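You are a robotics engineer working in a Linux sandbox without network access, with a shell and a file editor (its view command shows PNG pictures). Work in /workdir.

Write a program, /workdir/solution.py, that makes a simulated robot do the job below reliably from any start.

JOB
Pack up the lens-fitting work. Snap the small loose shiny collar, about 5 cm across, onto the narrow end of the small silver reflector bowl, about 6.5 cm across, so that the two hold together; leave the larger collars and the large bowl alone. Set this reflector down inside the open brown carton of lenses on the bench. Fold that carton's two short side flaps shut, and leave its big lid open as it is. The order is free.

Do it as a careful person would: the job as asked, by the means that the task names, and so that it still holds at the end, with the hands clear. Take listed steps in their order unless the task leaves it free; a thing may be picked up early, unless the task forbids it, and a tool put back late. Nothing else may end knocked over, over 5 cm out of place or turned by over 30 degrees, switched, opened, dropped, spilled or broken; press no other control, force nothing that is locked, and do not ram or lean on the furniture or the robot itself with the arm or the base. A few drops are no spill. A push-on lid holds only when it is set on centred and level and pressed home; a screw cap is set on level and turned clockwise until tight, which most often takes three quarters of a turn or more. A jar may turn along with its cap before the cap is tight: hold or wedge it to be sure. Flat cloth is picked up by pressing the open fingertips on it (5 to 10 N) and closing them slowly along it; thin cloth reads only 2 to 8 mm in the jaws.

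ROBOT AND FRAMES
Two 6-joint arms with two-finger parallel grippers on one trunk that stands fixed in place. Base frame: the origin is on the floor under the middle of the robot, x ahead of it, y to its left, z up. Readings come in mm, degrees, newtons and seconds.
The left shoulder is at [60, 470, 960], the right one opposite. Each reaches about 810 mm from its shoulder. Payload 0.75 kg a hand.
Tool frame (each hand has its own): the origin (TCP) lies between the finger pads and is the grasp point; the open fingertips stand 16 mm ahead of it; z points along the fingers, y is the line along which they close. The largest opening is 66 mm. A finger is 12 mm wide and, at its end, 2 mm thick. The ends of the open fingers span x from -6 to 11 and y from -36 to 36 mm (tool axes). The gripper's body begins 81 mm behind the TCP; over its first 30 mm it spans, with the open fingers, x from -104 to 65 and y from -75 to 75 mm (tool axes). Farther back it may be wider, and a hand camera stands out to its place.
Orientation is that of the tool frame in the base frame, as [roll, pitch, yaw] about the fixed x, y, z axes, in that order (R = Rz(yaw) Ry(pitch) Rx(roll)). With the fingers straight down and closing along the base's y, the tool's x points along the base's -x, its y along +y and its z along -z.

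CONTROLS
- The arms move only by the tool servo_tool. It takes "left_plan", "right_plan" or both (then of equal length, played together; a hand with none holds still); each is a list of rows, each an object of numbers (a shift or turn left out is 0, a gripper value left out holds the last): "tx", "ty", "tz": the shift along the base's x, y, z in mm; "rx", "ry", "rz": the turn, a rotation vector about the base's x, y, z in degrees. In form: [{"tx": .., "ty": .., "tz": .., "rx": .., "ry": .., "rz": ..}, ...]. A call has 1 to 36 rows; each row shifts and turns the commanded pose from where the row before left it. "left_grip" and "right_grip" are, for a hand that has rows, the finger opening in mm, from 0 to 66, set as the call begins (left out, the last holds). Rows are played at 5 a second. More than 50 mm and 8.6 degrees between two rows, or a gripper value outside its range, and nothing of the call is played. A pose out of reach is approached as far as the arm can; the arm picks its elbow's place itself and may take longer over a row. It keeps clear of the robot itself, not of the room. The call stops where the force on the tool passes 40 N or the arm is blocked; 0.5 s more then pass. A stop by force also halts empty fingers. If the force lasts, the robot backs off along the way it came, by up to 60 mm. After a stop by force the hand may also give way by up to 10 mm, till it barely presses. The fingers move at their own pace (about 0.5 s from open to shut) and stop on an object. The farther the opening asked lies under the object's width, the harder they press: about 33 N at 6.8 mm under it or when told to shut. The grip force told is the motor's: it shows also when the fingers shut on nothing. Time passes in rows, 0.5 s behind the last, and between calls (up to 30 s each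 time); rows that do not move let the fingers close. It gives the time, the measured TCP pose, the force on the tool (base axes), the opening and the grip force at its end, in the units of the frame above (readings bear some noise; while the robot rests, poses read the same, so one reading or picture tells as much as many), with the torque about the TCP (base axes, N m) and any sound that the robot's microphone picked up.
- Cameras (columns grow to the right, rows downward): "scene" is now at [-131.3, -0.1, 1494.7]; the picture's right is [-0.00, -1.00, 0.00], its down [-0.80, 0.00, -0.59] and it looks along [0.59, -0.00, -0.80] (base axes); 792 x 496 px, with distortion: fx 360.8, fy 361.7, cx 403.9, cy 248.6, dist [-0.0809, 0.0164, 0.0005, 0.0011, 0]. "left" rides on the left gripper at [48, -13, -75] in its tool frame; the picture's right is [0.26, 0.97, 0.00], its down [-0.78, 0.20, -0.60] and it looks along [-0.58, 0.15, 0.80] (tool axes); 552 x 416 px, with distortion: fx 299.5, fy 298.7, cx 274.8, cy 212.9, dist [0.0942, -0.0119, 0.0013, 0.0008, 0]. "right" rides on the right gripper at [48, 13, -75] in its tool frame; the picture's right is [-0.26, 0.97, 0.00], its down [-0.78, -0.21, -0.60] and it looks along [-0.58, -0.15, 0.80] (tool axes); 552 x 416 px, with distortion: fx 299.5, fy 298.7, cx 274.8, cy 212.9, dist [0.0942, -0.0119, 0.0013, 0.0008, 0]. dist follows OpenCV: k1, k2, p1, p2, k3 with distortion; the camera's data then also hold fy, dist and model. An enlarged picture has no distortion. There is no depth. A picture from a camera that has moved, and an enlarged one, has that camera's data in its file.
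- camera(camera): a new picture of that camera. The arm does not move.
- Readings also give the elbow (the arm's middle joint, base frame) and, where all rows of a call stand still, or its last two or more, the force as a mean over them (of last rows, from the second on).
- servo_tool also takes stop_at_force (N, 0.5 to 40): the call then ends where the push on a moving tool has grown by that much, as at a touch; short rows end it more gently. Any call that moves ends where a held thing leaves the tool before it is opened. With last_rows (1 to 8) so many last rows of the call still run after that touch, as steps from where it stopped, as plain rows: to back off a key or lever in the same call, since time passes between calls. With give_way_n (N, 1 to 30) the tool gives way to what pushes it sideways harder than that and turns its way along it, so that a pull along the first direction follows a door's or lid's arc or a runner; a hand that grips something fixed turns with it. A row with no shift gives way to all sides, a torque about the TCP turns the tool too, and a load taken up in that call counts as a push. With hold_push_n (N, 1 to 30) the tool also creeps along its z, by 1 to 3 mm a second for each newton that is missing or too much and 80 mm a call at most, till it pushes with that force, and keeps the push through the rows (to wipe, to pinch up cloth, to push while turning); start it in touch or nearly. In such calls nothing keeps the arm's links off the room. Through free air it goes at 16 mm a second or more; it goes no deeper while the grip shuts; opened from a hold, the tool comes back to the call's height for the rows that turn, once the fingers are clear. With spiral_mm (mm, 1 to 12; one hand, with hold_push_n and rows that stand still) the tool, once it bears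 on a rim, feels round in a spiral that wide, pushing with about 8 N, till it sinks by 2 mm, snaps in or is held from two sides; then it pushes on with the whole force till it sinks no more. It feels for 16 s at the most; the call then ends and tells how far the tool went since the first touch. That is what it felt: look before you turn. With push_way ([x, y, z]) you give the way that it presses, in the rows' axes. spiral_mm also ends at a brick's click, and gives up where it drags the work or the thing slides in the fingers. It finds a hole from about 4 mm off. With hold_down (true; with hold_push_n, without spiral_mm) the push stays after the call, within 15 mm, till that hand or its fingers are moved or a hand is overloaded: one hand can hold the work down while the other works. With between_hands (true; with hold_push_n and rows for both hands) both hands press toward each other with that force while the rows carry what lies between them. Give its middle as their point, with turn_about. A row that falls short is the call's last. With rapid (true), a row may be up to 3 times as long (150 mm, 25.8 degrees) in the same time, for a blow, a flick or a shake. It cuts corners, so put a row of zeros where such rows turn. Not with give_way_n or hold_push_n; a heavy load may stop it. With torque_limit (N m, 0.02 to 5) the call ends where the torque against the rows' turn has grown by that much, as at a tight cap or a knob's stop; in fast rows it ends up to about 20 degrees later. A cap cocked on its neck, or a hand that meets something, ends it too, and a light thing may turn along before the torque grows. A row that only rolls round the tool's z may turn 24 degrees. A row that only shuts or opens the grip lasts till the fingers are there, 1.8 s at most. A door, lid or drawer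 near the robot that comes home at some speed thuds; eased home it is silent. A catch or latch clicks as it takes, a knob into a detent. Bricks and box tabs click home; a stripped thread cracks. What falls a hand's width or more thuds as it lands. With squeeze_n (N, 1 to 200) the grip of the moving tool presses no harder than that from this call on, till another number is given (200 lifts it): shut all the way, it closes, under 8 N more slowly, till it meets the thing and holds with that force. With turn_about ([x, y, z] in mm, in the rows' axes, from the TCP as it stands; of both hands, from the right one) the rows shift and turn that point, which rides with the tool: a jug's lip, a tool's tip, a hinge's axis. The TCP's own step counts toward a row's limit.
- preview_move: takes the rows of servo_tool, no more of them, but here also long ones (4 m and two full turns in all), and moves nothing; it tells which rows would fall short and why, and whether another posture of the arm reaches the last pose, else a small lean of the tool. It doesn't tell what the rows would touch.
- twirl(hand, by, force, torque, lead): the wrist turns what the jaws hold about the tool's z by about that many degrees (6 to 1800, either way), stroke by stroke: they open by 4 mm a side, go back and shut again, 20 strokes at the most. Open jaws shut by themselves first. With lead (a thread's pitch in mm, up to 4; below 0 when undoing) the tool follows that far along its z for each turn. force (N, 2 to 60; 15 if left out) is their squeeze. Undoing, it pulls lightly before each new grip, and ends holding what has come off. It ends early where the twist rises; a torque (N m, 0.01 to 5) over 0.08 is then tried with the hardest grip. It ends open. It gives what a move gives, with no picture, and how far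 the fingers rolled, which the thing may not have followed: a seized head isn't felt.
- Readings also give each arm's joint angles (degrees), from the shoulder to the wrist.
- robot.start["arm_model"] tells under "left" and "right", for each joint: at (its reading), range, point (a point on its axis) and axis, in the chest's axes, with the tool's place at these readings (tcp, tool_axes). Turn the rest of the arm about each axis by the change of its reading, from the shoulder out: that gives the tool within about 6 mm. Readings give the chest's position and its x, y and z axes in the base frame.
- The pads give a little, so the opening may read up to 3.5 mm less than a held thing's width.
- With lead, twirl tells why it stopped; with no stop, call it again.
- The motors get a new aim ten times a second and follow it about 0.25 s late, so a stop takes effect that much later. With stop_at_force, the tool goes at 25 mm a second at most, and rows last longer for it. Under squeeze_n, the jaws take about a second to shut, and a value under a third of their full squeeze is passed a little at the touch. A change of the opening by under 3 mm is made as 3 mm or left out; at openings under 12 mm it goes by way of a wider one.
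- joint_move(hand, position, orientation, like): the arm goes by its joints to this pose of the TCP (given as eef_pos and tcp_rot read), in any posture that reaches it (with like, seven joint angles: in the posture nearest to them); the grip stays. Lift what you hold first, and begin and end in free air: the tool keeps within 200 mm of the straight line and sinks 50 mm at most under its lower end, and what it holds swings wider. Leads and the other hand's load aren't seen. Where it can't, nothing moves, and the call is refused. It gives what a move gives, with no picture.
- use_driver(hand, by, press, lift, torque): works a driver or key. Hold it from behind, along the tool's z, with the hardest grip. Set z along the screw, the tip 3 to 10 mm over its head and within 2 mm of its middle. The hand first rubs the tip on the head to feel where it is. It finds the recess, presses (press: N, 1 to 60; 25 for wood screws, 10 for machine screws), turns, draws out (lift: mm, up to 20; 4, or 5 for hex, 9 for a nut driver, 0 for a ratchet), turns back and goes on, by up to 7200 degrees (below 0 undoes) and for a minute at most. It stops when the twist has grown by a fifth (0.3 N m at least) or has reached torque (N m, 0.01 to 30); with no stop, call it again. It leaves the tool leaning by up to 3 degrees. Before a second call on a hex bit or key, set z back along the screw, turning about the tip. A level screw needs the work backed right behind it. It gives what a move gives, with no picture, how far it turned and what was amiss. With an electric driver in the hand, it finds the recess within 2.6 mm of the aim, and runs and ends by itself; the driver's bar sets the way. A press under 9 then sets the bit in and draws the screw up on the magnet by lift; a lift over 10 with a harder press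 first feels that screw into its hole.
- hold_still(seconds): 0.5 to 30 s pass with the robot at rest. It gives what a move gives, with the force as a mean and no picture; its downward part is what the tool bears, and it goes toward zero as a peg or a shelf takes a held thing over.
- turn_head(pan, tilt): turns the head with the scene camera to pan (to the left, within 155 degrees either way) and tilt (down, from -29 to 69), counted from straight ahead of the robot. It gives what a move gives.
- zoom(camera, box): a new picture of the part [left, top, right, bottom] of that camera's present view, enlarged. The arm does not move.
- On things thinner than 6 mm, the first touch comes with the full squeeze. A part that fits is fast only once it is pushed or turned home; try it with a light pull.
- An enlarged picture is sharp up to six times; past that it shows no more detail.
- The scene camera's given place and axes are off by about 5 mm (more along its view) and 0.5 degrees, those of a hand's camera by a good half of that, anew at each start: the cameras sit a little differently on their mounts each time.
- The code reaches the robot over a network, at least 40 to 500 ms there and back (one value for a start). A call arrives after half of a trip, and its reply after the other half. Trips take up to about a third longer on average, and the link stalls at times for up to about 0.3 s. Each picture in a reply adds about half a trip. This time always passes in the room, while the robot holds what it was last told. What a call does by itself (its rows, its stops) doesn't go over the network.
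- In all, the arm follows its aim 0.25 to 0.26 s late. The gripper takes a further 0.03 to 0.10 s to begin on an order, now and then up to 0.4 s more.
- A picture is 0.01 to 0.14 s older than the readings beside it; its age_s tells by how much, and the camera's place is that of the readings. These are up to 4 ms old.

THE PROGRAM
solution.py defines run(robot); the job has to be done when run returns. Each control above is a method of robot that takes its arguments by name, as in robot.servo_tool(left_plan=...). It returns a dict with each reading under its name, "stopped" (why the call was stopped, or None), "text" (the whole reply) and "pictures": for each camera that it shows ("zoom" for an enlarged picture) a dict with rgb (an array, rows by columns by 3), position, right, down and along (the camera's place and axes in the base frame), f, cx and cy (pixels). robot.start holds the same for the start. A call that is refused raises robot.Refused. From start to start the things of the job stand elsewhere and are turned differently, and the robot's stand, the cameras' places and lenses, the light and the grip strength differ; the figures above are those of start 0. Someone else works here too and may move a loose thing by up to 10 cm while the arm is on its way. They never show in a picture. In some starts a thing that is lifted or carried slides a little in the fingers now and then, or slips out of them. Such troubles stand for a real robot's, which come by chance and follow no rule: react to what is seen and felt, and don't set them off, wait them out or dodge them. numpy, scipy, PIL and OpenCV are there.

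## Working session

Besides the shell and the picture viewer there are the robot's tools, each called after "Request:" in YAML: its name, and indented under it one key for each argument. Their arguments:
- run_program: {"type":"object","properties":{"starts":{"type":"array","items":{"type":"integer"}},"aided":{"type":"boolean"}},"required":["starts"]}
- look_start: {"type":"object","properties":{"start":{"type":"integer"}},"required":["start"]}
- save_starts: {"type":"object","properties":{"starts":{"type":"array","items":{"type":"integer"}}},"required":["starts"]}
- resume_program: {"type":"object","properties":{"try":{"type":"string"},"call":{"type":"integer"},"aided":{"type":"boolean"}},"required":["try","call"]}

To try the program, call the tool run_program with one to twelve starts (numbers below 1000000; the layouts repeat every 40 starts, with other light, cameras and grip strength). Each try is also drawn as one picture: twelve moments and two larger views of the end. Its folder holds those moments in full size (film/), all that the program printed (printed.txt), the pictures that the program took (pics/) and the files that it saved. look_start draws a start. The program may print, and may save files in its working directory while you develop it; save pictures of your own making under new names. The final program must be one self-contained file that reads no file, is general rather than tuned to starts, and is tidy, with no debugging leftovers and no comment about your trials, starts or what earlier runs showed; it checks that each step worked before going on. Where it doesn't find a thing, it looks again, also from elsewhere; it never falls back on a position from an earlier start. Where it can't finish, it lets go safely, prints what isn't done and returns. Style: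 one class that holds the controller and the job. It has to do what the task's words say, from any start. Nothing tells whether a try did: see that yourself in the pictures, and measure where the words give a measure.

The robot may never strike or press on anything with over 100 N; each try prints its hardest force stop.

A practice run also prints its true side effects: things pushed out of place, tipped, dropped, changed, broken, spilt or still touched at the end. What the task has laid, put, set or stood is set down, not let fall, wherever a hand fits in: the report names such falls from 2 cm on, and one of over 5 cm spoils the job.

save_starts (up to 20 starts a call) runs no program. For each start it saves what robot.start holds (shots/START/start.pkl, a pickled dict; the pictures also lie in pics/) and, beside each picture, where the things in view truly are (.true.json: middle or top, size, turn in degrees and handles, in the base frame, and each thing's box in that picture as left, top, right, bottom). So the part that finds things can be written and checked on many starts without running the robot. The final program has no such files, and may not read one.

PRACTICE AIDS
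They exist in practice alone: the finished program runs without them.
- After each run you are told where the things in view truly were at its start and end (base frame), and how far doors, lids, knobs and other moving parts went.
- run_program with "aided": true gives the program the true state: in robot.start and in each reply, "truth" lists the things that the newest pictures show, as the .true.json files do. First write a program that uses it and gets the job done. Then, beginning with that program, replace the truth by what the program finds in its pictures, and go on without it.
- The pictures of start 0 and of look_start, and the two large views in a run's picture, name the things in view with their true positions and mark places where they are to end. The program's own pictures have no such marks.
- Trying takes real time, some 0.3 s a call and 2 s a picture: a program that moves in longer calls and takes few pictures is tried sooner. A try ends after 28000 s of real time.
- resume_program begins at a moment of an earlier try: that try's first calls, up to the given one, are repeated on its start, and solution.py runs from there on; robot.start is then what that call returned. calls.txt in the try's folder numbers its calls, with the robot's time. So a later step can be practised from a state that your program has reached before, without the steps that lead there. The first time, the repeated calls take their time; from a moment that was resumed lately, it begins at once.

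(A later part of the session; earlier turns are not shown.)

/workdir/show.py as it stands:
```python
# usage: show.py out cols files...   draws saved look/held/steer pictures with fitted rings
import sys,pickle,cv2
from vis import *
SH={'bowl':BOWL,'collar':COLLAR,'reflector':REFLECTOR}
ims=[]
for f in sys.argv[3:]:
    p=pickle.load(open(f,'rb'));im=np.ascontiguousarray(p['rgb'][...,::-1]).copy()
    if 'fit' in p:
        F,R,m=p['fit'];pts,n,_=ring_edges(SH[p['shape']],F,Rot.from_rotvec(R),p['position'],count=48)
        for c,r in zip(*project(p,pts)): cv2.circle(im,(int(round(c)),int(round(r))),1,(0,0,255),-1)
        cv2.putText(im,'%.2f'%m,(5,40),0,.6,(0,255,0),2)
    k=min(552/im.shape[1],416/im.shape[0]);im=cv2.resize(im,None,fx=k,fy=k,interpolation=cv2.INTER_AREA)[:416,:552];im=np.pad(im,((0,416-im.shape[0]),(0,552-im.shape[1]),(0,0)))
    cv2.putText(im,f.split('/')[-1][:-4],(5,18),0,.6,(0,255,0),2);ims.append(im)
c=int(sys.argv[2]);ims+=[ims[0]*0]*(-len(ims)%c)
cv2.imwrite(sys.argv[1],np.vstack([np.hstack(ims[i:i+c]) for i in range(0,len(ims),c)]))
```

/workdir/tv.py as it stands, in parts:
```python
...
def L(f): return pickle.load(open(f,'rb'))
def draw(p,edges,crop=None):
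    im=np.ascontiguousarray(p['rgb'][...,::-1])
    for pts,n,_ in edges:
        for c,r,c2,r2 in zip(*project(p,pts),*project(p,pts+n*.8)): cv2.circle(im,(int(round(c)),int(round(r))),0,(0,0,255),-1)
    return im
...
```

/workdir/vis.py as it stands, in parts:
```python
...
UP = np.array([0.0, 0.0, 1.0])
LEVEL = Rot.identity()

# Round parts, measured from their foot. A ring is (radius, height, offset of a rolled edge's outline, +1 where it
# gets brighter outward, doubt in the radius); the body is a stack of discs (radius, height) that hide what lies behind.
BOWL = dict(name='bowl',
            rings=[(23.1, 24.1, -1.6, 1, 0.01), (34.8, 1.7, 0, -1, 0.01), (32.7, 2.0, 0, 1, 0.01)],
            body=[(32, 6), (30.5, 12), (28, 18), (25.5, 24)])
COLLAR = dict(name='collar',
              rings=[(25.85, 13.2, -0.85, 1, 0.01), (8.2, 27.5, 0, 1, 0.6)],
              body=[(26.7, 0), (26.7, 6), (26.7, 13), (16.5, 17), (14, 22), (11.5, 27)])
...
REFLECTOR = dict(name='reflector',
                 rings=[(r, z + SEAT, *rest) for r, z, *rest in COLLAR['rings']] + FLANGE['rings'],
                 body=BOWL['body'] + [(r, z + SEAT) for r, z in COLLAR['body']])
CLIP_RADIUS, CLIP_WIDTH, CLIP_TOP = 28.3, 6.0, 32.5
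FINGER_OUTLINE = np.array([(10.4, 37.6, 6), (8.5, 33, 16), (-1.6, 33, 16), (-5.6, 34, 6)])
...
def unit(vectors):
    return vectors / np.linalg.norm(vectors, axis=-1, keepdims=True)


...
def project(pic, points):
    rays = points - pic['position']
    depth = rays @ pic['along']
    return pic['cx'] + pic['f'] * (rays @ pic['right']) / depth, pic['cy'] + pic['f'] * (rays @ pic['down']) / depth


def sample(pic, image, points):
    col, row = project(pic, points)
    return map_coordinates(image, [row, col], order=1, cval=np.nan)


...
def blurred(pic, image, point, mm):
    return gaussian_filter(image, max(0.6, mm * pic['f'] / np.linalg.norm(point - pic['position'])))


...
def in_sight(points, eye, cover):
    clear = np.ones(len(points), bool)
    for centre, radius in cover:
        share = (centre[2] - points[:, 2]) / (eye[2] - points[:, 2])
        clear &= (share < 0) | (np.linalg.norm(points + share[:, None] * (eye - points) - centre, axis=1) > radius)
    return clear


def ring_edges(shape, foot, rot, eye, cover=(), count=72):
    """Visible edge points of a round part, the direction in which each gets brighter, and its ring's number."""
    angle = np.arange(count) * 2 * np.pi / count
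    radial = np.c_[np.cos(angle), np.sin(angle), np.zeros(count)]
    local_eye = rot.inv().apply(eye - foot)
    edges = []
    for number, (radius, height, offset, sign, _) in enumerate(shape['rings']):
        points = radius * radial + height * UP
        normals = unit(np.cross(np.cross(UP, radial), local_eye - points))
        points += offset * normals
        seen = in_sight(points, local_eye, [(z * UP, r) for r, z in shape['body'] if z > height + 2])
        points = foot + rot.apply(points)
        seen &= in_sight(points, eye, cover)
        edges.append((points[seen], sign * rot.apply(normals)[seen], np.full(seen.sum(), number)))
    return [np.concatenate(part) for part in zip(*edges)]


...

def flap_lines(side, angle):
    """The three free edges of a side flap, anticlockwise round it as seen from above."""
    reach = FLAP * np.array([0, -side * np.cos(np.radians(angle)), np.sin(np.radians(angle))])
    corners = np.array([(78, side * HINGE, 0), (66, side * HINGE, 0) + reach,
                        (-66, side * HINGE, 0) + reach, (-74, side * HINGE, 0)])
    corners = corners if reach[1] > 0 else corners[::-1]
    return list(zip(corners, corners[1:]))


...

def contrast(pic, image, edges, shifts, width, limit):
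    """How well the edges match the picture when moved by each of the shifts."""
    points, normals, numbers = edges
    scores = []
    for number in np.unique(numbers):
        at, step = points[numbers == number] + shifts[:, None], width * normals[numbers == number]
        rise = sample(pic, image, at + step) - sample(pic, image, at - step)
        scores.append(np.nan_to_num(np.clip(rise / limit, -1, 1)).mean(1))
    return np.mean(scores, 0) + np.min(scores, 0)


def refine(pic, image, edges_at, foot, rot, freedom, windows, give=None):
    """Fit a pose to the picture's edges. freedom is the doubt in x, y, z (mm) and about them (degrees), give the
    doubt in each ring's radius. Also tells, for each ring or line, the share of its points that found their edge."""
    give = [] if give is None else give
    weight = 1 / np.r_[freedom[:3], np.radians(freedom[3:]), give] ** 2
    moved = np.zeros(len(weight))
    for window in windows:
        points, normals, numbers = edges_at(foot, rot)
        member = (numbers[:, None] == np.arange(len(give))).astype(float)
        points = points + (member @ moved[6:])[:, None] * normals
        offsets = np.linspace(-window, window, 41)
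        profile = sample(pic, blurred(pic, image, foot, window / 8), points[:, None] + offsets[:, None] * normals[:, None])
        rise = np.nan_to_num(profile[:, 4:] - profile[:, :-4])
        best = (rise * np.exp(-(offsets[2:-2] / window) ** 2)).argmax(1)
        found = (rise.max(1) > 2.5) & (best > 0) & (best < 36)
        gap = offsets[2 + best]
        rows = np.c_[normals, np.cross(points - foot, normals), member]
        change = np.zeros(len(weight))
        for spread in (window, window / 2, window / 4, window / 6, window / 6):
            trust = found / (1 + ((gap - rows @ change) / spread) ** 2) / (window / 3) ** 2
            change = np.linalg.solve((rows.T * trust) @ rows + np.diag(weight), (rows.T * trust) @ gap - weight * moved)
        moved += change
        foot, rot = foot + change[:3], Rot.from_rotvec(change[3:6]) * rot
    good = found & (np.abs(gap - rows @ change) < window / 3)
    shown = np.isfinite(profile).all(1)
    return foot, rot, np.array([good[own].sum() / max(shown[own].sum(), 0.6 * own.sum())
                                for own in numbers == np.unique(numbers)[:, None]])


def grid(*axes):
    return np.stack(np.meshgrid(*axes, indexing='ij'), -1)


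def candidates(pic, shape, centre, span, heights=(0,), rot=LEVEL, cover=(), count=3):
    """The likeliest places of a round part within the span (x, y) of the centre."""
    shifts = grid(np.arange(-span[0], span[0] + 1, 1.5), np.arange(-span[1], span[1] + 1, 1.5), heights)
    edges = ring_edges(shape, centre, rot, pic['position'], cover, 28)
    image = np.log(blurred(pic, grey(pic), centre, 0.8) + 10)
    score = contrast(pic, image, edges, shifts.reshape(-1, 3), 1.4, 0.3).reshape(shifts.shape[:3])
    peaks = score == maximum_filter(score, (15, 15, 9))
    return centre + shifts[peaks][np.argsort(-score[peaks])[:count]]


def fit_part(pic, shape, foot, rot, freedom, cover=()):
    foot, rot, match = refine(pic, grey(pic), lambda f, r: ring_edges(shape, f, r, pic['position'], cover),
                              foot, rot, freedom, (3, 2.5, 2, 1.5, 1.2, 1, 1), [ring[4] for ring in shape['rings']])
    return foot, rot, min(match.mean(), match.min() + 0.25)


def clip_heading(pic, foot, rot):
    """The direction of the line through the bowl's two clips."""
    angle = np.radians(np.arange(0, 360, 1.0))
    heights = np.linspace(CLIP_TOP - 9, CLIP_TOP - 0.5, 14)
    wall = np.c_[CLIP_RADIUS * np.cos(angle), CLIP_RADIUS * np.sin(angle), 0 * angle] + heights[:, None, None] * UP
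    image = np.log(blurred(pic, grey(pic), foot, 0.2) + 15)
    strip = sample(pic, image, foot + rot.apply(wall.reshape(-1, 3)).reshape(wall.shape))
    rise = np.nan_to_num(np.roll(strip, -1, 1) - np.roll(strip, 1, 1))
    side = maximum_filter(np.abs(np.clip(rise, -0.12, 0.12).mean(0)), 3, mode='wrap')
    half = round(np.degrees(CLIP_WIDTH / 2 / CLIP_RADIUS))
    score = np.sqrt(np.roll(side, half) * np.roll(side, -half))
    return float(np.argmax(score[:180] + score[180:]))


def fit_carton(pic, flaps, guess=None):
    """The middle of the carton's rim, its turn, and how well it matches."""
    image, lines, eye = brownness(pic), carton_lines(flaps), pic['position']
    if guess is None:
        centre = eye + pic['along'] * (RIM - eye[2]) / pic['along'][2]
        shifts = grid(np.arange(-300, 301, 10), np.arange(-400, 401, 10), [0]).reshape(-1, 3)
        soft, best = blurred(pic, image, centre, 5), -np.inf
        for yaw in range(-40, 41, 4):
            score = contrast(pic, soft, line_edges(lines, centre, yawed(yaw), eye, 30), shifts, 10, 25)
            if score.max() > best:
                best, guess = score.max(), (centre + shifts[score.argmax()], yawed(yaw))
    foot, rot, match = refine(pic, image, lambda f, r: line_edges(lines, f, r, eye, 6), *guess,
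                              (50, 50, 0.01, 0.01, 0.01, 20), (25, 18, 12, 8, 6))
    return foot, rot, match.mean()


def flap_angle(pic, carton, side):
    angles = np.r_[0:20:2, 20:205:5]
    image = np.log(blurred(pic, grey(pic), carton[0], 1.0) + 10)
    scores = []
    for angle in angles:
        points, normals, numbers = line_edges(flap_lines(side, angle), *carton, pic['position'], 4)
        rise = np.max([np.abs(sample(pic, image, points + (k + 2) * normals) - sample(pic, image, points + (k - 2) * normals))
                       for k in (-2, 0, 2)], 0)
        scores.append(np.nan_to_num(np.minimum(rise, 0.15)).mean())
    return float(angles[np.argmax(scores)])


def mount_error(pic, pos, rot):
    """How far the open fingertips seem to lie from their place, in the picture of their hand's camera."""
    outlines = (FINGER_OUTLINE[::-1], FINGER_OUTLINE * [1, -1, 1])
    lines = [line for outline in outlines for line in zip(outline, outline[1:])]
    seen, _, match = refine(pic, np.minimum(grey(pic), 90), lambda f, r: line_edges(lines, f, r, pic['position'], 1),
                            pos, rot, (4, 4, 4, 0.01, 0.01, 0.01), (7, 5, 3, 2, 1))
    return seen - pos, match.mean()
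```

Request:
run_program:
  starts: [0]
  aided: true

```text
start 0: the program crashed; ended at 206 s after 141 calls; force stops 0; side effects: bowl/cap is still touched; picture: runs/017_start0/film.png
truly, at the start (base frame, mm): reflector bowl middle [622.0, 203.0, 776.0], turned 97.0 degrees; lens carton top [462.0, -68.0, 764.0], turned -90.0 degrees; right dust flap middle [428.0, -255.0, 870.0], turned to 196.1 degrees (shut 0.0, open 190.0); left dust flap middle [495.0, 121.0, 869.0], turned to 193.4 degrees (shut 0.0, open 190.0); lens carton lid middle [330.0, -44.0, 819.0], turned to 232.2 degrees (shut 0.0, open 190.0); lens middle [405.0, -134.0, 790.0], turned -83.0 degrees; lens middle [407.0, -134.0, 787.0], turned -76.0 degrees; lens middle [407.0, -135.0, 784.0], turned -87.0 degrees; lens middle [389.0, -179.0, 779.0], turned -59.0 degrees; lens middle [405.0, -134.0, 781.0], turned -23.0 degrees; lens middle [406.0, -135.0, 778.0], turned -66.0 degrees; lens middle [415.0, -85.0, 787.0], turned -73.0 degrees; lens middle [406.0, -133.0, 775.0], turned -82.0 degrees; lens middle [415.0, -87.0, 784.0], turned -78.0 degrees; lens middle [416.0, -85.0, 781.0], turned -77.0 degrees; lens middle [415.0, -86.0, 778.0], turned -4.0 degrees
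truly, at the end (base frame, mm): reflector bowl middle [523.0, 344.0, 776.0], turned 171.0 degrees; right dust flap middle [428.0, -255.0, 870.0], turned to 196.8 degrees (shut 0.0, open 190.0); left dust flap middle [481.0, 38.0, 880.0], turned to -0.0 degrees (shut 0.0, open 190.0); reflector collar middle [472.0, 352.0, 835.0], turned -69.0 degrees; right direction switch middle [504.0, -418.0, 1143.0], slid to -0.0 (shut 0.0, open 10.0); large reflector collar middle [568.0, 602.0, 780.0], turned -22.0 degrees; electric screwdriver middle [526.0, -405.0, 1085.0], turned -60.0 degrees; right start lever middle [538.0, -426.0, 1057.0], turned to -0.0 degrees (shut 0.0, open 4.0); right torque collar middle [525.0, -405.0, 971.0], turned to 60.0 degrees (shut 0.0, open 200.0); right driver bit middle [524.0, -405.0, 917.0], turned to -0.0 degrees (shut 0.0, open 360.0); large reflector collar middle [738.0, 572.0, 780.0], turned -42.0 degrees; large reflector bowl middle [632.0, 678.0, 782.0], turned -42.0 degrees; tissue paper middle [488.0, -20.0, 782.0], its own corners [[432.0, -7.0, 778.0], [463.0, -66.0, 799.0], [545.0, -35.0, 784.0], [514.0, 29.0, 774.0]], 99% lying open; tissue paper middle [488.0, -25.0, 786.0], its own corners [[444.0, 13.0, 784.0], [438.0, -47.0, 800.0], [531.0, -63.0, 790.0], [538.0, 1.0, 785.0]], 96% lying open; tissue paper middle [494.0, -26.0, 790.0], its own corners [[489.0, 25.0, 788.0], [442.0, -23.0, 790.0], [500.0, -75.0, 793.0], [546.0, -30.0, 785.0]], 99% lying open; tissue paper middle [463.0, -315.0, 762.0], its own corners [[424.0, -296.0, 762.0], [445.0, -355.0, 762.0], [503.0, -333.0, 762.0], [482.0, -275.0, 762.0]], 100% lying open
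truly, parts that move: right dust flap turns from 0 (shut) to 190 (open) degrees: 196.1 at the start, 196.1 to 196.8 on the way, 196.8 at the end; left dust flap turns from 0 (shut) to 190 (open) degrees: 193.4 at the start, -0 to 193.4 on the way, -0 at the end; lens carton lid turns from 0 (shut) to 190 (open) degrees: 232.2 at the start, 232.2 to 232.8 on the way, 232.8 at the end; right direction switch slides from 0 (shut) to 10 (open) mm: -0 at the start, -0 to -0 on the way, -0 at the end; right torque collar turns from 0 (shut) to 200 (open) degrees: 60 at the start, 60 to 60 on the way, 60 at the end; right driver bit turns from 0 (shut) to 360 (open) degrees: -0 at the start, -0 to -0 on the way, -0 at the end; right start lever turns from 0 (shut) to 4 (open) degrees: -0 at the start, -0 to -0 on the way, -0 at the end
.] 0.61 | collar [[460.0, 260.0, 774.0], -90.0, 0]
#129 14 look collar [454.2 256.2 761.6] [-0.  0.] 0.58 | collar [[460.0, 260.0, 774.0], -90.0, 0]
#131 15 look collar [456.4 256.4 758.6] [-0.  0.] 0.57 | collar [[460.0, 260.0, 774.0], -90.0, 0]
#135 width 52.0
#137 16 held collar [456.2 257.5 775.7] [-2.   4.1] 0.88 | collar [[458.0, 261.0, 791.0], -90.0, 0]
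  return _methods._mean(a, axis=axis, dtype=dtype,
  ret = ret.dtype.type(ret / rcount)
Traceback (most recent call last):
  File "solution.py", line 891, in run
    P.run()
    ~~~~~^^
  File "solution.py", line 833, in run
    if self.advance():
       ~~~~~~~~~~~~^^
  File "solution.py", line 816, in advance
    self.assemble()
    ~~~~~~~~~~~~~^^
  File "solution.py", line 762, in assemble
    bowl = self.look('left', BOWL, bowl)
  File "solution.py", line 556, in look
    guesses = candidates(pic, shape, foot, (27, 27), (-10, 0, 10), cover=cover)
  File "solution.py", line 168, in candidates
    score = contrast(pic, image, edges, shifts.reshape(-1, 3), 1.4, 0.3).reshape(shifts.shape[:3])
            ~~~~~~~~^^^^^^^^^^^^^^^^^^^^^^^^^^^^^^^^^^^^^^^^^^^^^^^^^^^^
  File "solution.py", line 127, in contrast
    return np.mean(scores, 0) + np.min(scores, 0)
                                ~~~~~~^^^^^^^^^^^
ValueError: zero-size array to reduction operation minimum which has no identity
```

```bash
cd /workdir && head -40 runs/017_start0/printed.txt | cut -c1-170; python3 show.py v/a.png 3 runs/017_start0/*held*.pkl runs/017_start0/1[2345]_look*.pkl
```

```text
#7 carton [472.4 -65.3 881.5] -10.0 {1: 195.0, -1: 195.0} 0.97 | l [193.4] r [196.1]
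#10 1 spot collar [473.  260.6 760. ] [-0. -0.] 0.78 | collar [[460.0, 260.0, 774.0], -90.0, 0]
#16 mount [ 1.6  0.7 -1.4] 1.0
#17 2 look collar [460.6 260.7 762.1] [ 0. -0.] 0.69 | collar [[460.0, 260.0, 774.0], -90.0, 0]
#22 3 spot collar [473.1 260.6 760. ] [-0. -0.] 0.80 | collar [[460.0, 260.0, 774.0], -90.0, 0]
#23 carton [459.9 -65.3 881.5] -10.0 {1: 195.0, -1: 195.0} 0.97 | l [193.4] r [196.1]
2.9 1.1 -0.5 1.7 3.2 2.6 3.3 3.1   #48 heard thud
2.3 0.1 0.2 0.2 0.2 #58 carton [460.1 -66.6 881.5] -10.3 {1: 2.0, -1: 195.0} 0.93 | l [-0.0] r [196.8]
#60 carton [460.1 -66.6 881.5] -10.3 {1: 0.0, -1: 195.0} 0.93 | l [-0.0] r [196.8]
#63 4 spot bowl [623.4 203.  760. ] [ 0. -0.] 0.86 | bowl [[622.0, 203.0, 776.0], 97.0, 0]
#66 5 spot collar [460.6 260.7 760. ] [-0. -0.] 0.78 | collar [[460.0, 260.0, 774.0], -90.0, 0]
#66 bring [-45.4  20. ] [523.7 338.6 760. ]
#71 6 look bowl [622.  200.9 756.9] [ 0.9 -1.7] 0.94 | bowl [[622.0, 203.0, 776.0], 97.0, 0]
#71 clips 90.0 97.0
#75 7 look bowl [619.7 199.6 760. ] [ 0.1 -0.1] 0.94 | bowl [[622.0, 203.0, 776.0], 97.0, 0]
#75 clips 90.0 94.0
#79 width 55.5
#81 8 held bowl [619.8 197.8 773.7] [0.  0.1] 0.86 | bowl [[622.0, 202.0, 790.0], 97.0, 0]
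-0.7 -0.7 -0.3 1.1 2.2 1.0 2.0 0.5 0.5 #96 stood [526.7 337.3 763.9]
#104 carton [460.2 -66.6 881.5] -10.3 {1: 2.0, -1: 195.0} 0.95 | l [-0.0] r [196.8]
#107 9 spot bowl [524.1 344.4 760. ] [ 0. -0.] 0.85 | bowl [[523.0, 344.0, 776.0], 171.0, 0]
#110 10 spot collar [460.6 260.7 760. ] [-0. -0.] 0.81 | collar [[460.0, 260.0, 774.0], -90.0, 0]
#110 assemble -11.14 [-31.6   0. ]
#116 11 look bowl [522.6 343.7 761. ] [ 1.  -5.2] 0.61 | bowl [[523.0, 344.0, 776.0], 171.0, 0]
#116 clips 171.0 170.0
#120 12 look bowl [516.2 341.2 761.3] [ 0.5 -1.7] 0.79 | bowl [[523.0, 344.0, 776.0], 171.0, 0]
#120 clips 171.0 171.0
#124 13 look collar [454.1 255.9 761. ] [-0.  0.] 0.61 | collar [[460.0, 260.0, 774.0], -90.0, 0]
#129 14 look collar [454.2 256.2 761.6] [-0.  0.] 0.58 | collar [[460.0, 260.0, 774.0], -90.0, 0]
#131 15 look collar [456.4 256.4 758.6] [-0.  0.] 0.57 | collar [[460.0, 260.0, 774.0], -90.0, 0]
#135 width 52.0
#137 16 held collar [456.2 257.5 775.7] [-2.   4.1] 0.88 | collar [[458.0, 261.0, 791.0], -90.0, 0]
numpy/_core/fromnumeric.py:3860: RuntimeWarning: Mean of empty slice.
  return _methods._mean(a, axis=axis, dtype=dtype,
numpy/_core/_methods.py:144: RuntimeWarning: invalid value encountered in s
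  ret = ret.dtype.type(ret / rcount)
Traceback (most recent call last):
```

View /workdir/v/a.png

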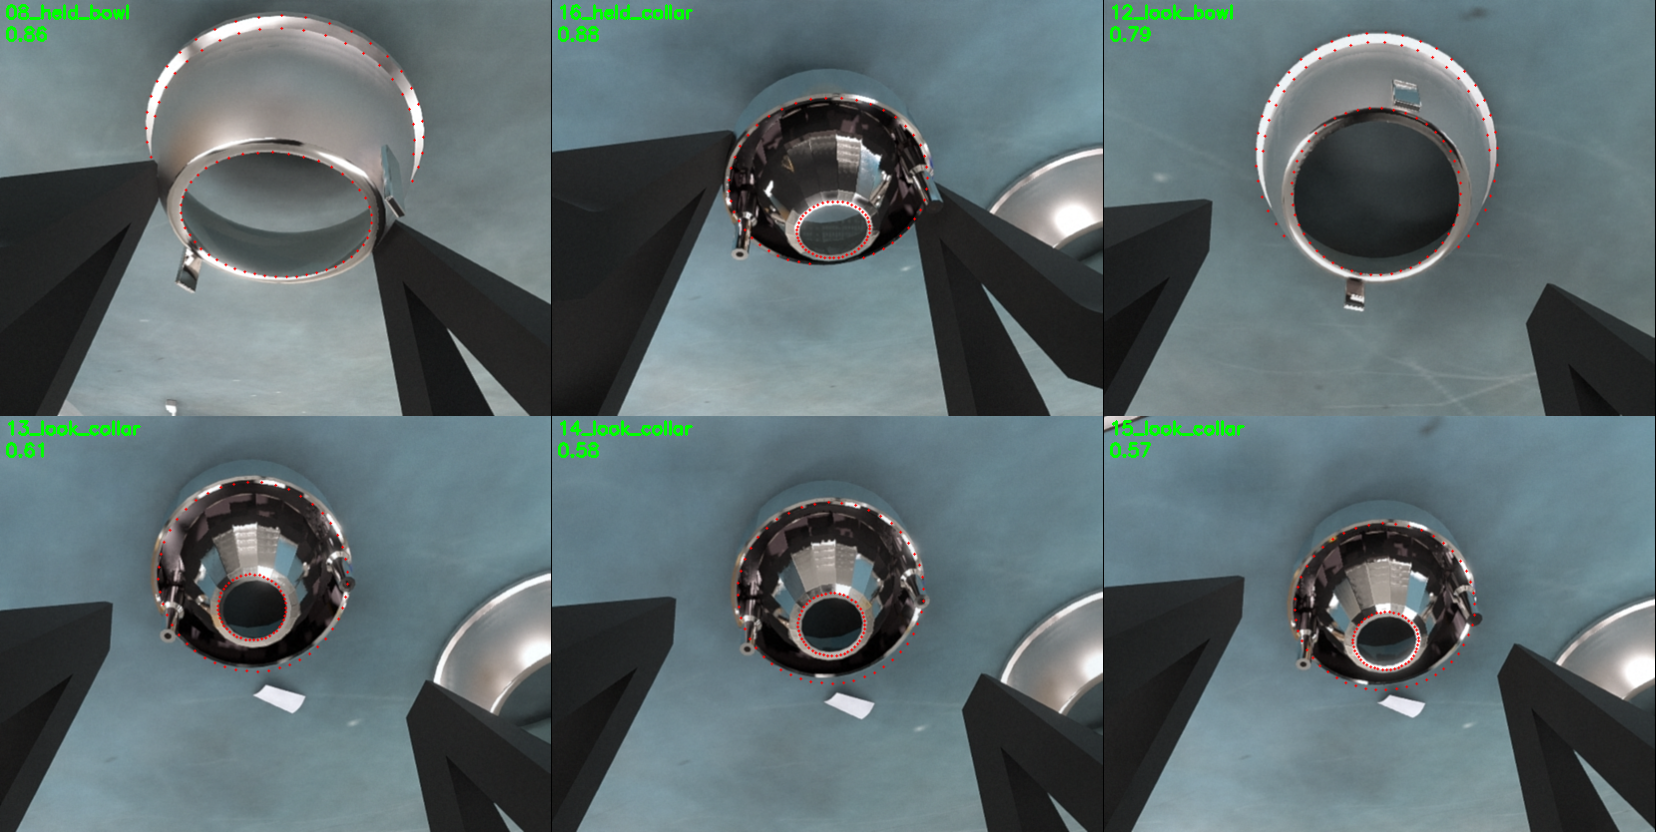

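```bash
cd /workdir && cat > big.py <<'EOF'
# usage: big.py files...  enlarged crops with fitted rings -> v/a.png
import sys,pickle,cv2
from vis import *
SH={'bowl':BOWL,'collar':COLLAR,'reflector':REFLECTOR}
def big(p,sh=None,F=None,R=None,size=800,extra=()):
    if F is None: F,R,m=p['fit'];R=Rot.from_rotvec(R);sh=SH[p['shape']]
    pts=ring_edges(sh,F,R,p['position'])[0]
    for e in extra: pts=np.vstack([pts,e])
    c,r=project(p,pts);h=max(np.ptp(c),np.ptp(r))*.58;k=size/2/h;c0,r0=(c.max()+c.min())/2-h,(r.max()+r.min())/2-h
    im=cv2.warpAffine(np.ascontiguousarray(p['rgb'][...,::-1]),np.array([[k,0,-k*c0],[0,k,-k*r0]]),(size,size),flags=cv2.INTER_CUBIC)
    for a,b in zip(c,r): cv2.circle(im,(int(round((a-c0)*k)),int(round((b-r0)*k))),2,(0,0,255),-1)
    return im
if __name__=='__main__':
    n=len(sys.argv)-1
    cv2.imwrite('v/a.png',np.hstack([big(pickle.load(open(f,'rb')),size=min(800,1650//n)) for f in sys.argv[1:]]))
EOF
python3 big.py runs/017_start0/1[12]_look*.pkl
```

```text
(no output)
```

View /workdir/v/a.png

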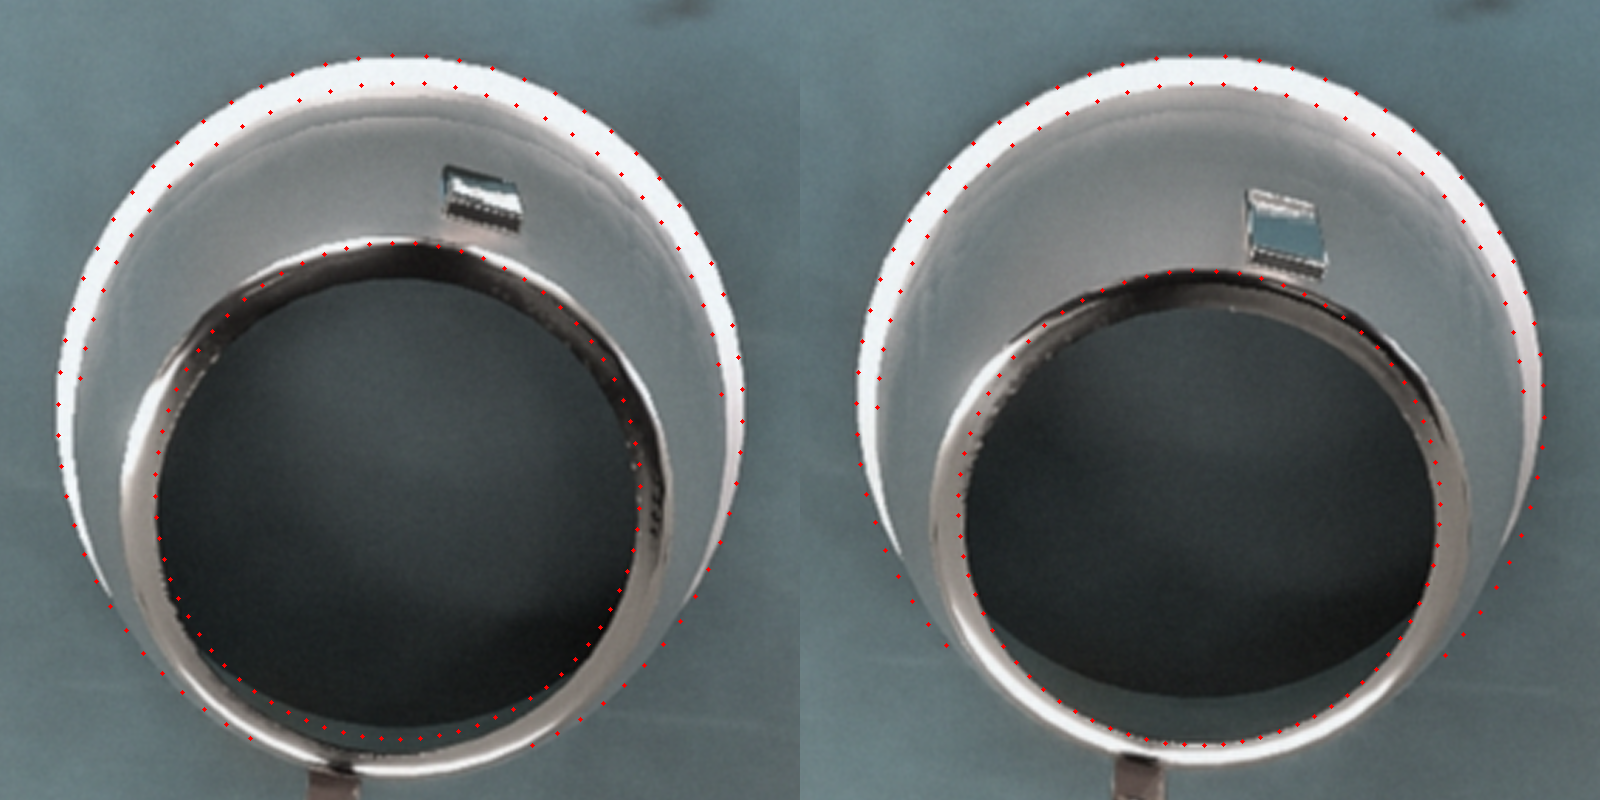

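```bash
cd /workdir && cp vis.py vis_old.py && python3 - <<'EOF'
s=open('vis.py').read()
a=s.index('# Round parts');b=s.index('CLIP_RADIUS,')
s=s[:a]+'''# Round parts, measured from their foot. A ring is (radius, height, offset of a rolled edge's outline, +1 where it gets
# brighter outward and 0 where that depends on what it mirrors). The body's discs (radius, height) hide what is behind.
BOWL = dict(name='bowl',
            rings=[(23.1, 24.1, -1.6, 1), (23.1, 24.1, 1.6, 0), (34.8, 1.7, 0, -1), (32.7, 2.0, 0, 1)],
            body=[(32, 6), (30.5, 12), (28, 18), (25.5, 24)])
COLLAR = dict(name='collar',
              rings=[(25.85, 13.2, -0.85, 1), (25.85, 13.2, 0.85, 0), (7.8, 27.5, 0, 1), (9.0, 27.5, 0, 0),
                     (26.7, 0, 0, 0)],
              body=[(26.7, 0), (26.7, 6), (26.7, 13), (16.5, 17), (14, 22), (11.5, 27)])
FLANGE = dict(BOWL, rings=BOWL['rings'][2:])
SEAT = 25.5
REFLECTOR = dict(name='reflector',
                 rings=[(r, z + SEAT, *rest) for r, z, *rest in COLLAR['rings']] + FLANGE['rings'],
                 body=BOWL['body'] + [(r, z + SEAT) for r, z in COLLAR['body']])
'''+s[b:]
s=s.replace('''    return map_coordinates(image, [row, col], order=1, cval=np.nan)
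''','''    return map_coordinates(image, [row, col], order=1, cval=np.nan)
''')
a=s.index('def ring_edges');b=s.index('def flap_lines')
s=s[:a]+'''def ring_edges(shape, foot, rot, eye, cover=(), spacing=2.5):
    """Visible edge points of a round part, their outward normals, and each one's sign and ring number."""
    local_eye = rot.inv().apply(eye - foot)
    edges = []
    for number, (radius, height, offset, sign) in enumerate(shape['rings']):
        angle = np.linspace(0, 2 * np.pi, int(2 * np.pi * max(radius, 15) / spacing), endpoint=False)
        radial = np.c_[np.cos(angle), np.sin(angle), 0 * angle]
        points = radius * radial + height * UP
        normals = unit(np.cross(np.cross(UP, radial), local_eye - points))
        points += offset * normals
        seen = in_sight(points, local_eye, [(z * UP, r) for r, z in shape['body'] if z > height + 2])
        points = foot + rot.apply(points)
        seen &= in_sight(points, eye, cover)
        edges.append((points[seen], rot.apply(normals)[seen], np.full(seen.sum(), sign), np.full(seen.sum(), number)))
    return [np.concatenate(part) for part in zip(*edges)]


def line_edges(lines, foot, rot, eye, spacing):
    """Edge points along straight lines that have the brighter side on their left, as the eye sees them."""
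    edges = []
    for number, (start, end) in enumerate(lines):
        start, end = foot + rot.apply(start), foot + rot.apply(end)
        points = np.linspace(start, end, int(np.linalg.norm(end - start) / spacing) + 4)[1:-1]
        edges.append((points, unit(np.cross(eye - points, end - start)), np.ones(len(points)), np.full(len(points), number)))
    return [np.concatenate(part) for part in zip(*edges)]


'''+s[b:]
a=s.index('def contrast');b=s.index('def grid(')
s=s[:a]+'''def contrast(pic, image, edges, shifts, width, limit):
    """How well the edges that have a sign match the picture when moved by each of the shifts."""
    points, normals, signs, numbers = edges
    scores = []
    for number in np.unique(numbers[signs != 0]):
        own = numbers == number
        at, step = points[own] + shifts[:, None], width * signs[own, None] * normals[own]
        rise = sample(pic, image, at + step) - sample(pic, image, at - step)
        scores.append(np.nan_to_num(np.clip(rise / limit, -1, 1)).mean(1))
    return np.mean(scores, 0) + np.min(scores, 0) if scores else np.zeros(len(shifts))


def refine(pic, image, edges_at, foot, rot, freedom, windows, clear):
    """Fit a pose to the picture's edges, and tell the share of the model's edges that are there.

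    freedom is the doubt in x, y, z (mm) and about them (degrees); a step of clear in the image is a full edge.
    Mirroring parts show many false edges, so many poses at once settle on their nearest ones and the best wins."""
    weight = 1 / np.r_[freedom[:3], np.radians(freedom[3:])] ** 2
    moved, match = np.zeros(6), 0.0
    for window in windows:
        points, normals, signs, _ = edges_at(foot, rot)
        offsets, index = np.linspace(-window, window, 61), np.arange(len(points))
        profile = np.stack([sample(pic, blurred(pic, layer, foot, window / 20), points[:, None] + offsets[:, None] * normals[:, None])
                            for layer in np.moveaxis(np.atleast_3d(image), 2, 0)])
        shown = np.isfinite(profile[0]).all(1).sum()
        if shown < 15:
            return foot, rot, 0.0
        rise = np.nan_to_num(np.roll(profile, -2, 2) - np.roll(profile, 2, 2))
        rise = np.where(signs[:, None] == 0, np.sqrt((rise ** 2).mean(0)), signs[:, None] * rise.mean(0))
        peaks = np.where(rise == maximum_filter(rise, (1, 5)), np.clip(rise / clear, 0, 1), 0)
        peaks[:, [0, 1, 2, -3, -2, -1]] = 0
        rows = np.c_[normals, np.cross(points - foot, normals)]
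        scatter = np.linalg.inv(rows.T @ rows / len(rows) / (window / 5) ** 2 + np.diag(weight))
        changes = np.random.default_rng(0).multivariate_normal(np.zeros(6), scatter, 150)
        for spread in window / np.array([6, 10, 14]):
            pull = peaks[:, None] * np.exp(-((offsets[:, None] - offsets) / spread) ** 2 / 2)
            target, fit = offsets[pull.argmax(2)], pull.max(2)
            for _ in range(3):
                slot = np.clip(np.rint((changes @ rows.T / window + 1) * 30), 0, 60).astype(int)
                trust = fit[index, slot] / spread ** 2 / 5
                changes = np.linalg.solve((rows.T * trust[:, None]) @ rows + np.diag(weight),
                                          ((trust * target[index, slot]) @ rows - weight * moved)[..., None])[..., 0]
        matches = fit[index, slot].sum(1) / max(shown, 0.6 * len(points))
        best = np.argmax(matches - 0.01 * (moved + changes) ** 2 @ weight)
        moved, match = moved + changes[best], matches[best]
        foot, rot = foot + changes[best, :3], Rot.from_rotvec(changes[best, 3:]) * rot
    return foot, rot, match


'''+s[b:]
s=s.replace("cover, 28)","cover, 6)")
a=s.index('def fit_part');b=s.index('def clip_heading')
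s=s[:a]+'''def fit_part(pic, shape, foot, rot, freedom, cover=()):
    return refine(pic, np.log(pic['rgb'] + 20.0), lambda f, r: ring_edges(shape, f, r, pic['position'], cover),
                  foot, rot, freedom, (5, 4, 3), 0.08)


'''+s[b:]
s=s.replace('''    foot, rot, match = refine(pic, image, lambda f, r: line_edges(lines, f, r, eye, 6), *guess,
                              (50, 50, 0.01, 0.01, 0.01, 20), (25, 18, 12, 8, 6))
    return foot, rot, match.mean()''','''    return refine(pic, image, lambda f, r: line_edges(lines, f, r, eye, 6), *guess,
                  (50, 50, 0.01, 0.01, 0.01, 20), (40, 25), 8)''')
s=s.replace("points, normals, numbers = line_edges(flap_lines(side, angle), *carton, pic['position'], 4)","points, normals = line_edges(flap_lines(side, angle), *carton, pic['position'], 4)[:2]")
s=s.replace('''pos, rot, (4, 4, 4, 0.01, 0.01, 0.01), (7, 5, 3, 2, 1))
    return seen - pos, match.mean()''','''pos, rot, (4, 4, 4, 0.01, 0.01, 0.01), (12, 7, 4), 6)
    return seen - pos, match''')
open('vis.py','w').write(s)
t=open('tv.py').read().replace("for pts,n,_ in edges","for pts,n,*_ in edges")
open('tv.py','w').write(t)
EOF
python3 tv.py; cat > t2.py <<'EOF'
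# refit saved pictures
from tv import *
from big import big,SH
ims=[]
for f in sys.argv[1:]:
    p=L(f);F,R,m=p['fit'];sh=SH[p['shape']];t=time.time()
    F2,R2,m2=fit_part(p,sh,F,LEVEL,(10,10,.01,.01,.01,.01) if 'spot' in f else (10,10,15,6,6,.01),p.get('cover',()) if 'held' not in f else ())
    T=p['truth'].get('reflector '+('bowl' if sh is not COLLAR else 'collar'),{}).get('centre')
    print(f.split('/')[-1][:-4],F2,R2.as_rotvec(degrees=True)[:2],'%.2f'%m2,'was',F,np.degrees(R[:2]),'%.2f'%m,T,'%.1fs'%(time.time()-t))
    ims.append(big(p,sh,F2,R2,410))
ims+=[ims[0]*0]*(-len(ims)%4)
cv2.imwrite('v/a.png',np.vstack([np.hstack(ims[i:i+4]) for i in range(0,len(ims),4)]))
EOF
python3 t2.py runs/017_start0/*_look*.pkl runs/017_start0/*held*.pkl runs/017_start0/0[13]_spot*.pkl
```

```text
013_start2/carton0 [ 404.9 -129.2  881.5] -9.9 0.78 195.0 195.0 2.4
013_start2/carton1 [ 408.  -130.2  881.5] -12.5 0.89 2.0 195.0 1.6
013_start2/carton2 [ 414.5 -112.9  881.5] -12.4 0.96 2.0 4.0 1.2
014_start0/carton0 [472.3 -65.2 881.5] -10.0 0.91 195.0 195.0 2.2
014_start0/scene0 [471.9 -63.4 881.5] -10.3 0.71 195.0 200.0 2.1
bowl [558.7 157.3 760. ] 0.55 2.5
bowl [530.7 554.3 760. ] 0.27 2.9
bowl [704.8 521.4 760. ] 0.2 3.1
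bowl [677.6 430.7 760. ] 0.22 3.3
collar [405.4 200.1 760. ] 0.39 1.6
collar [673.1 433.1 760. ] 0.2 1.9
collar [385.3 195.4 760. ] 0.18 2.1
collar [568.  154.1 760. ] 0.15 2.3
013_start2/bhead.pkl [ -4.6 -12.1   0. ] [-0. -0.] 0.69 clip err -1
006_start4/bowl0.pkl [3.6 2.1 1.5] [-0.4  0.7] 0.77 clip err 0 mount [0. 0. 0.] 0.00
006_start4/bowl1.pkl [1.7 3.  0.9] [0.6 0.6] 0.82 clip err 2 mount [0. 0. 0.] 0.00
006_start4/bowl2.pkl [-0.1  7.1  2.8] [ 1. -1.] 0.72 clip err 3 mount [0. 0. 0.] 0.00
006_start4/bowl3.pkl [ 3.3 -5.7  5.1] [-3.3  0.9] 0.68 clip err 2 mount [0. 0. 0.] 0.00
006_start4/bowl4.pkl [4.1 8.7 3.4] [-0.1 -2.3] 0.67 clip err -18 mount [0. 0. 0.] 0.00
013_start2/b0.pkl [ 5.  -3.1  1.9] [ 2.1 -2.1] 0.45 clip err -4 mount [-0.9 -0.6  0.6] 0.93
013_start2/b1.pkl [ 3.2 -4.3  0.2] [ 2.3 -1.6] 0.51 clip err -7 mount [-0.9 -0.9  0.9] 0.92
013_start2/b2.pkl [-0.8 -2.5 -0.3] [ 3.3 -1.8] 0.46 clip err 2 mount [-1.3 -0.8  0.9] 0.92
013_start2/chead.pkl [ -5.6 -10.2  -0. ] [-0.  0.] 0.68 
005_start4/col5.pkl [3.6 2.7 2.2] [-0.  -0.1] 0.77  mount [0. 0. 0.] 0.00
005_start4/col6.pkl [3.4 2.7 1.9] [1.7 1.5] 0.72  mount [-3.7  1.6 -1.6] 1.00
005_start4/col7.pkl [0.1 7.1 3. ] [-0.1 -0.5] 0.7  mount [0. 0. 0.] 0.00
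005_start4/col8.pkl [ 3.  -5.5  4.6] [-2.1  1.9] 0.67  mount [0. 0. 0.] 0.00
005_start4/col9.pkl [3.8 7.8 4.3] [-1.1 -1. ] 0.69  mount [0. 0. 0.] 0.00
013_start2/c0.pkl [ 7.6 -0.8 -0.5] [-1.1 -7.4] 0.38  mount [-0.7 -0.9  0.7] 0.92
013_start2/c1.pkl [ 4.5 -1.9 -0.8] [ 0.2 -4.2] 0.43  mount [-0.7 -0.8  0.6] 0.92
013_start2/c2.pkl [-1.1 -1.8 -0.8] [ 1. -3.] 0.44  mount [-1.2 -1.   0.3] 0.93
02_look_collar [462.1 260.6 759.3] [ 1.3 -2. ] 0.80 was [460.6 260.7 762.1] [ 0. -0.] 0.69 [460.0, 260.0, 774.0] 0.2s
06_look_bowl [622.  200.9 756.8] [ 1.2 -1.4] 0.74 was [622.  200.9 756.9] [ 0.9 -1.7] 0.94 [622.0, 203.0, 776.0] 0.1s
07_look_bowl [619.6 199.7 759.9] [0.3 0.2] 0.77 was [619.7 199.6 760. ] [ 0.1 -0.1] 0.94 [622.0, 203.0, 776.0] 0.1s
11_look_bowl [522.5 343.6 761.3] [0.8 0.7] 0.66 was [522.6 343.7 761. ] [ 1.  -5.2] 0.61 [523.0, 344.0, 776.0] 0.2s
12_look_bowl [515.7 341.1 759.6] [-0.3  5.8] 0.76 was [516.2 341.2 761.3] [ 0.5 -1.7] 0.79 [523.0, 344.0, 776.0] 0.1s
13_look_collar [452.4 255.4 759.3] [-1.4  6.6] 0.68 was [454.1 255.9 761. ] [-0.  0.] 0.61 [460.0, 260.0, 774.0] 0.2s
14_look_collar [453.  255.2 757.5] [-1.3  6.4] 0.66 was [454.2 256.2 761.6] [-0.  0.] 0.58 [460.0, 260.0, 774.0] 0.2s
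15_look_collar [454.9 255.6 755.3] [-1.1  7.4] 0.66 was [456.4 256.4 758.6] [-0.  0.] 0.57 [460.0, 260.0, 774.0] 0.2s
08_held_bowl [619.8 197.8 773.6] [0.1 0.3] 0.68 was [619.8 197.8 773.7] [0.  0.1] 0.86 [622.0, 202.0, 790.0] 0.1s
16_held_collar [455.8 257.3 774.1] [-1.7  7.5] 0.69 was [456.2 257.5 775.7] [-2.   4.1] 0.88 [458.0, 261.0, 791.0] 0.2s
01_spot_collar [473.1 260.6 760. ] [-0.  0.] 0.54 was [473.  260.6 760. ] [-0. -0.] 0.78 [460.0, 260.0, 774.0] 0.2s
03_spot_collar [473.1 260.6 760. ] [-0.  0.] 0.56 was [473.1 260.6 760. ] [-0. -0.] 0.80 [460.0, 260.0, 774.0] 0.2s
```

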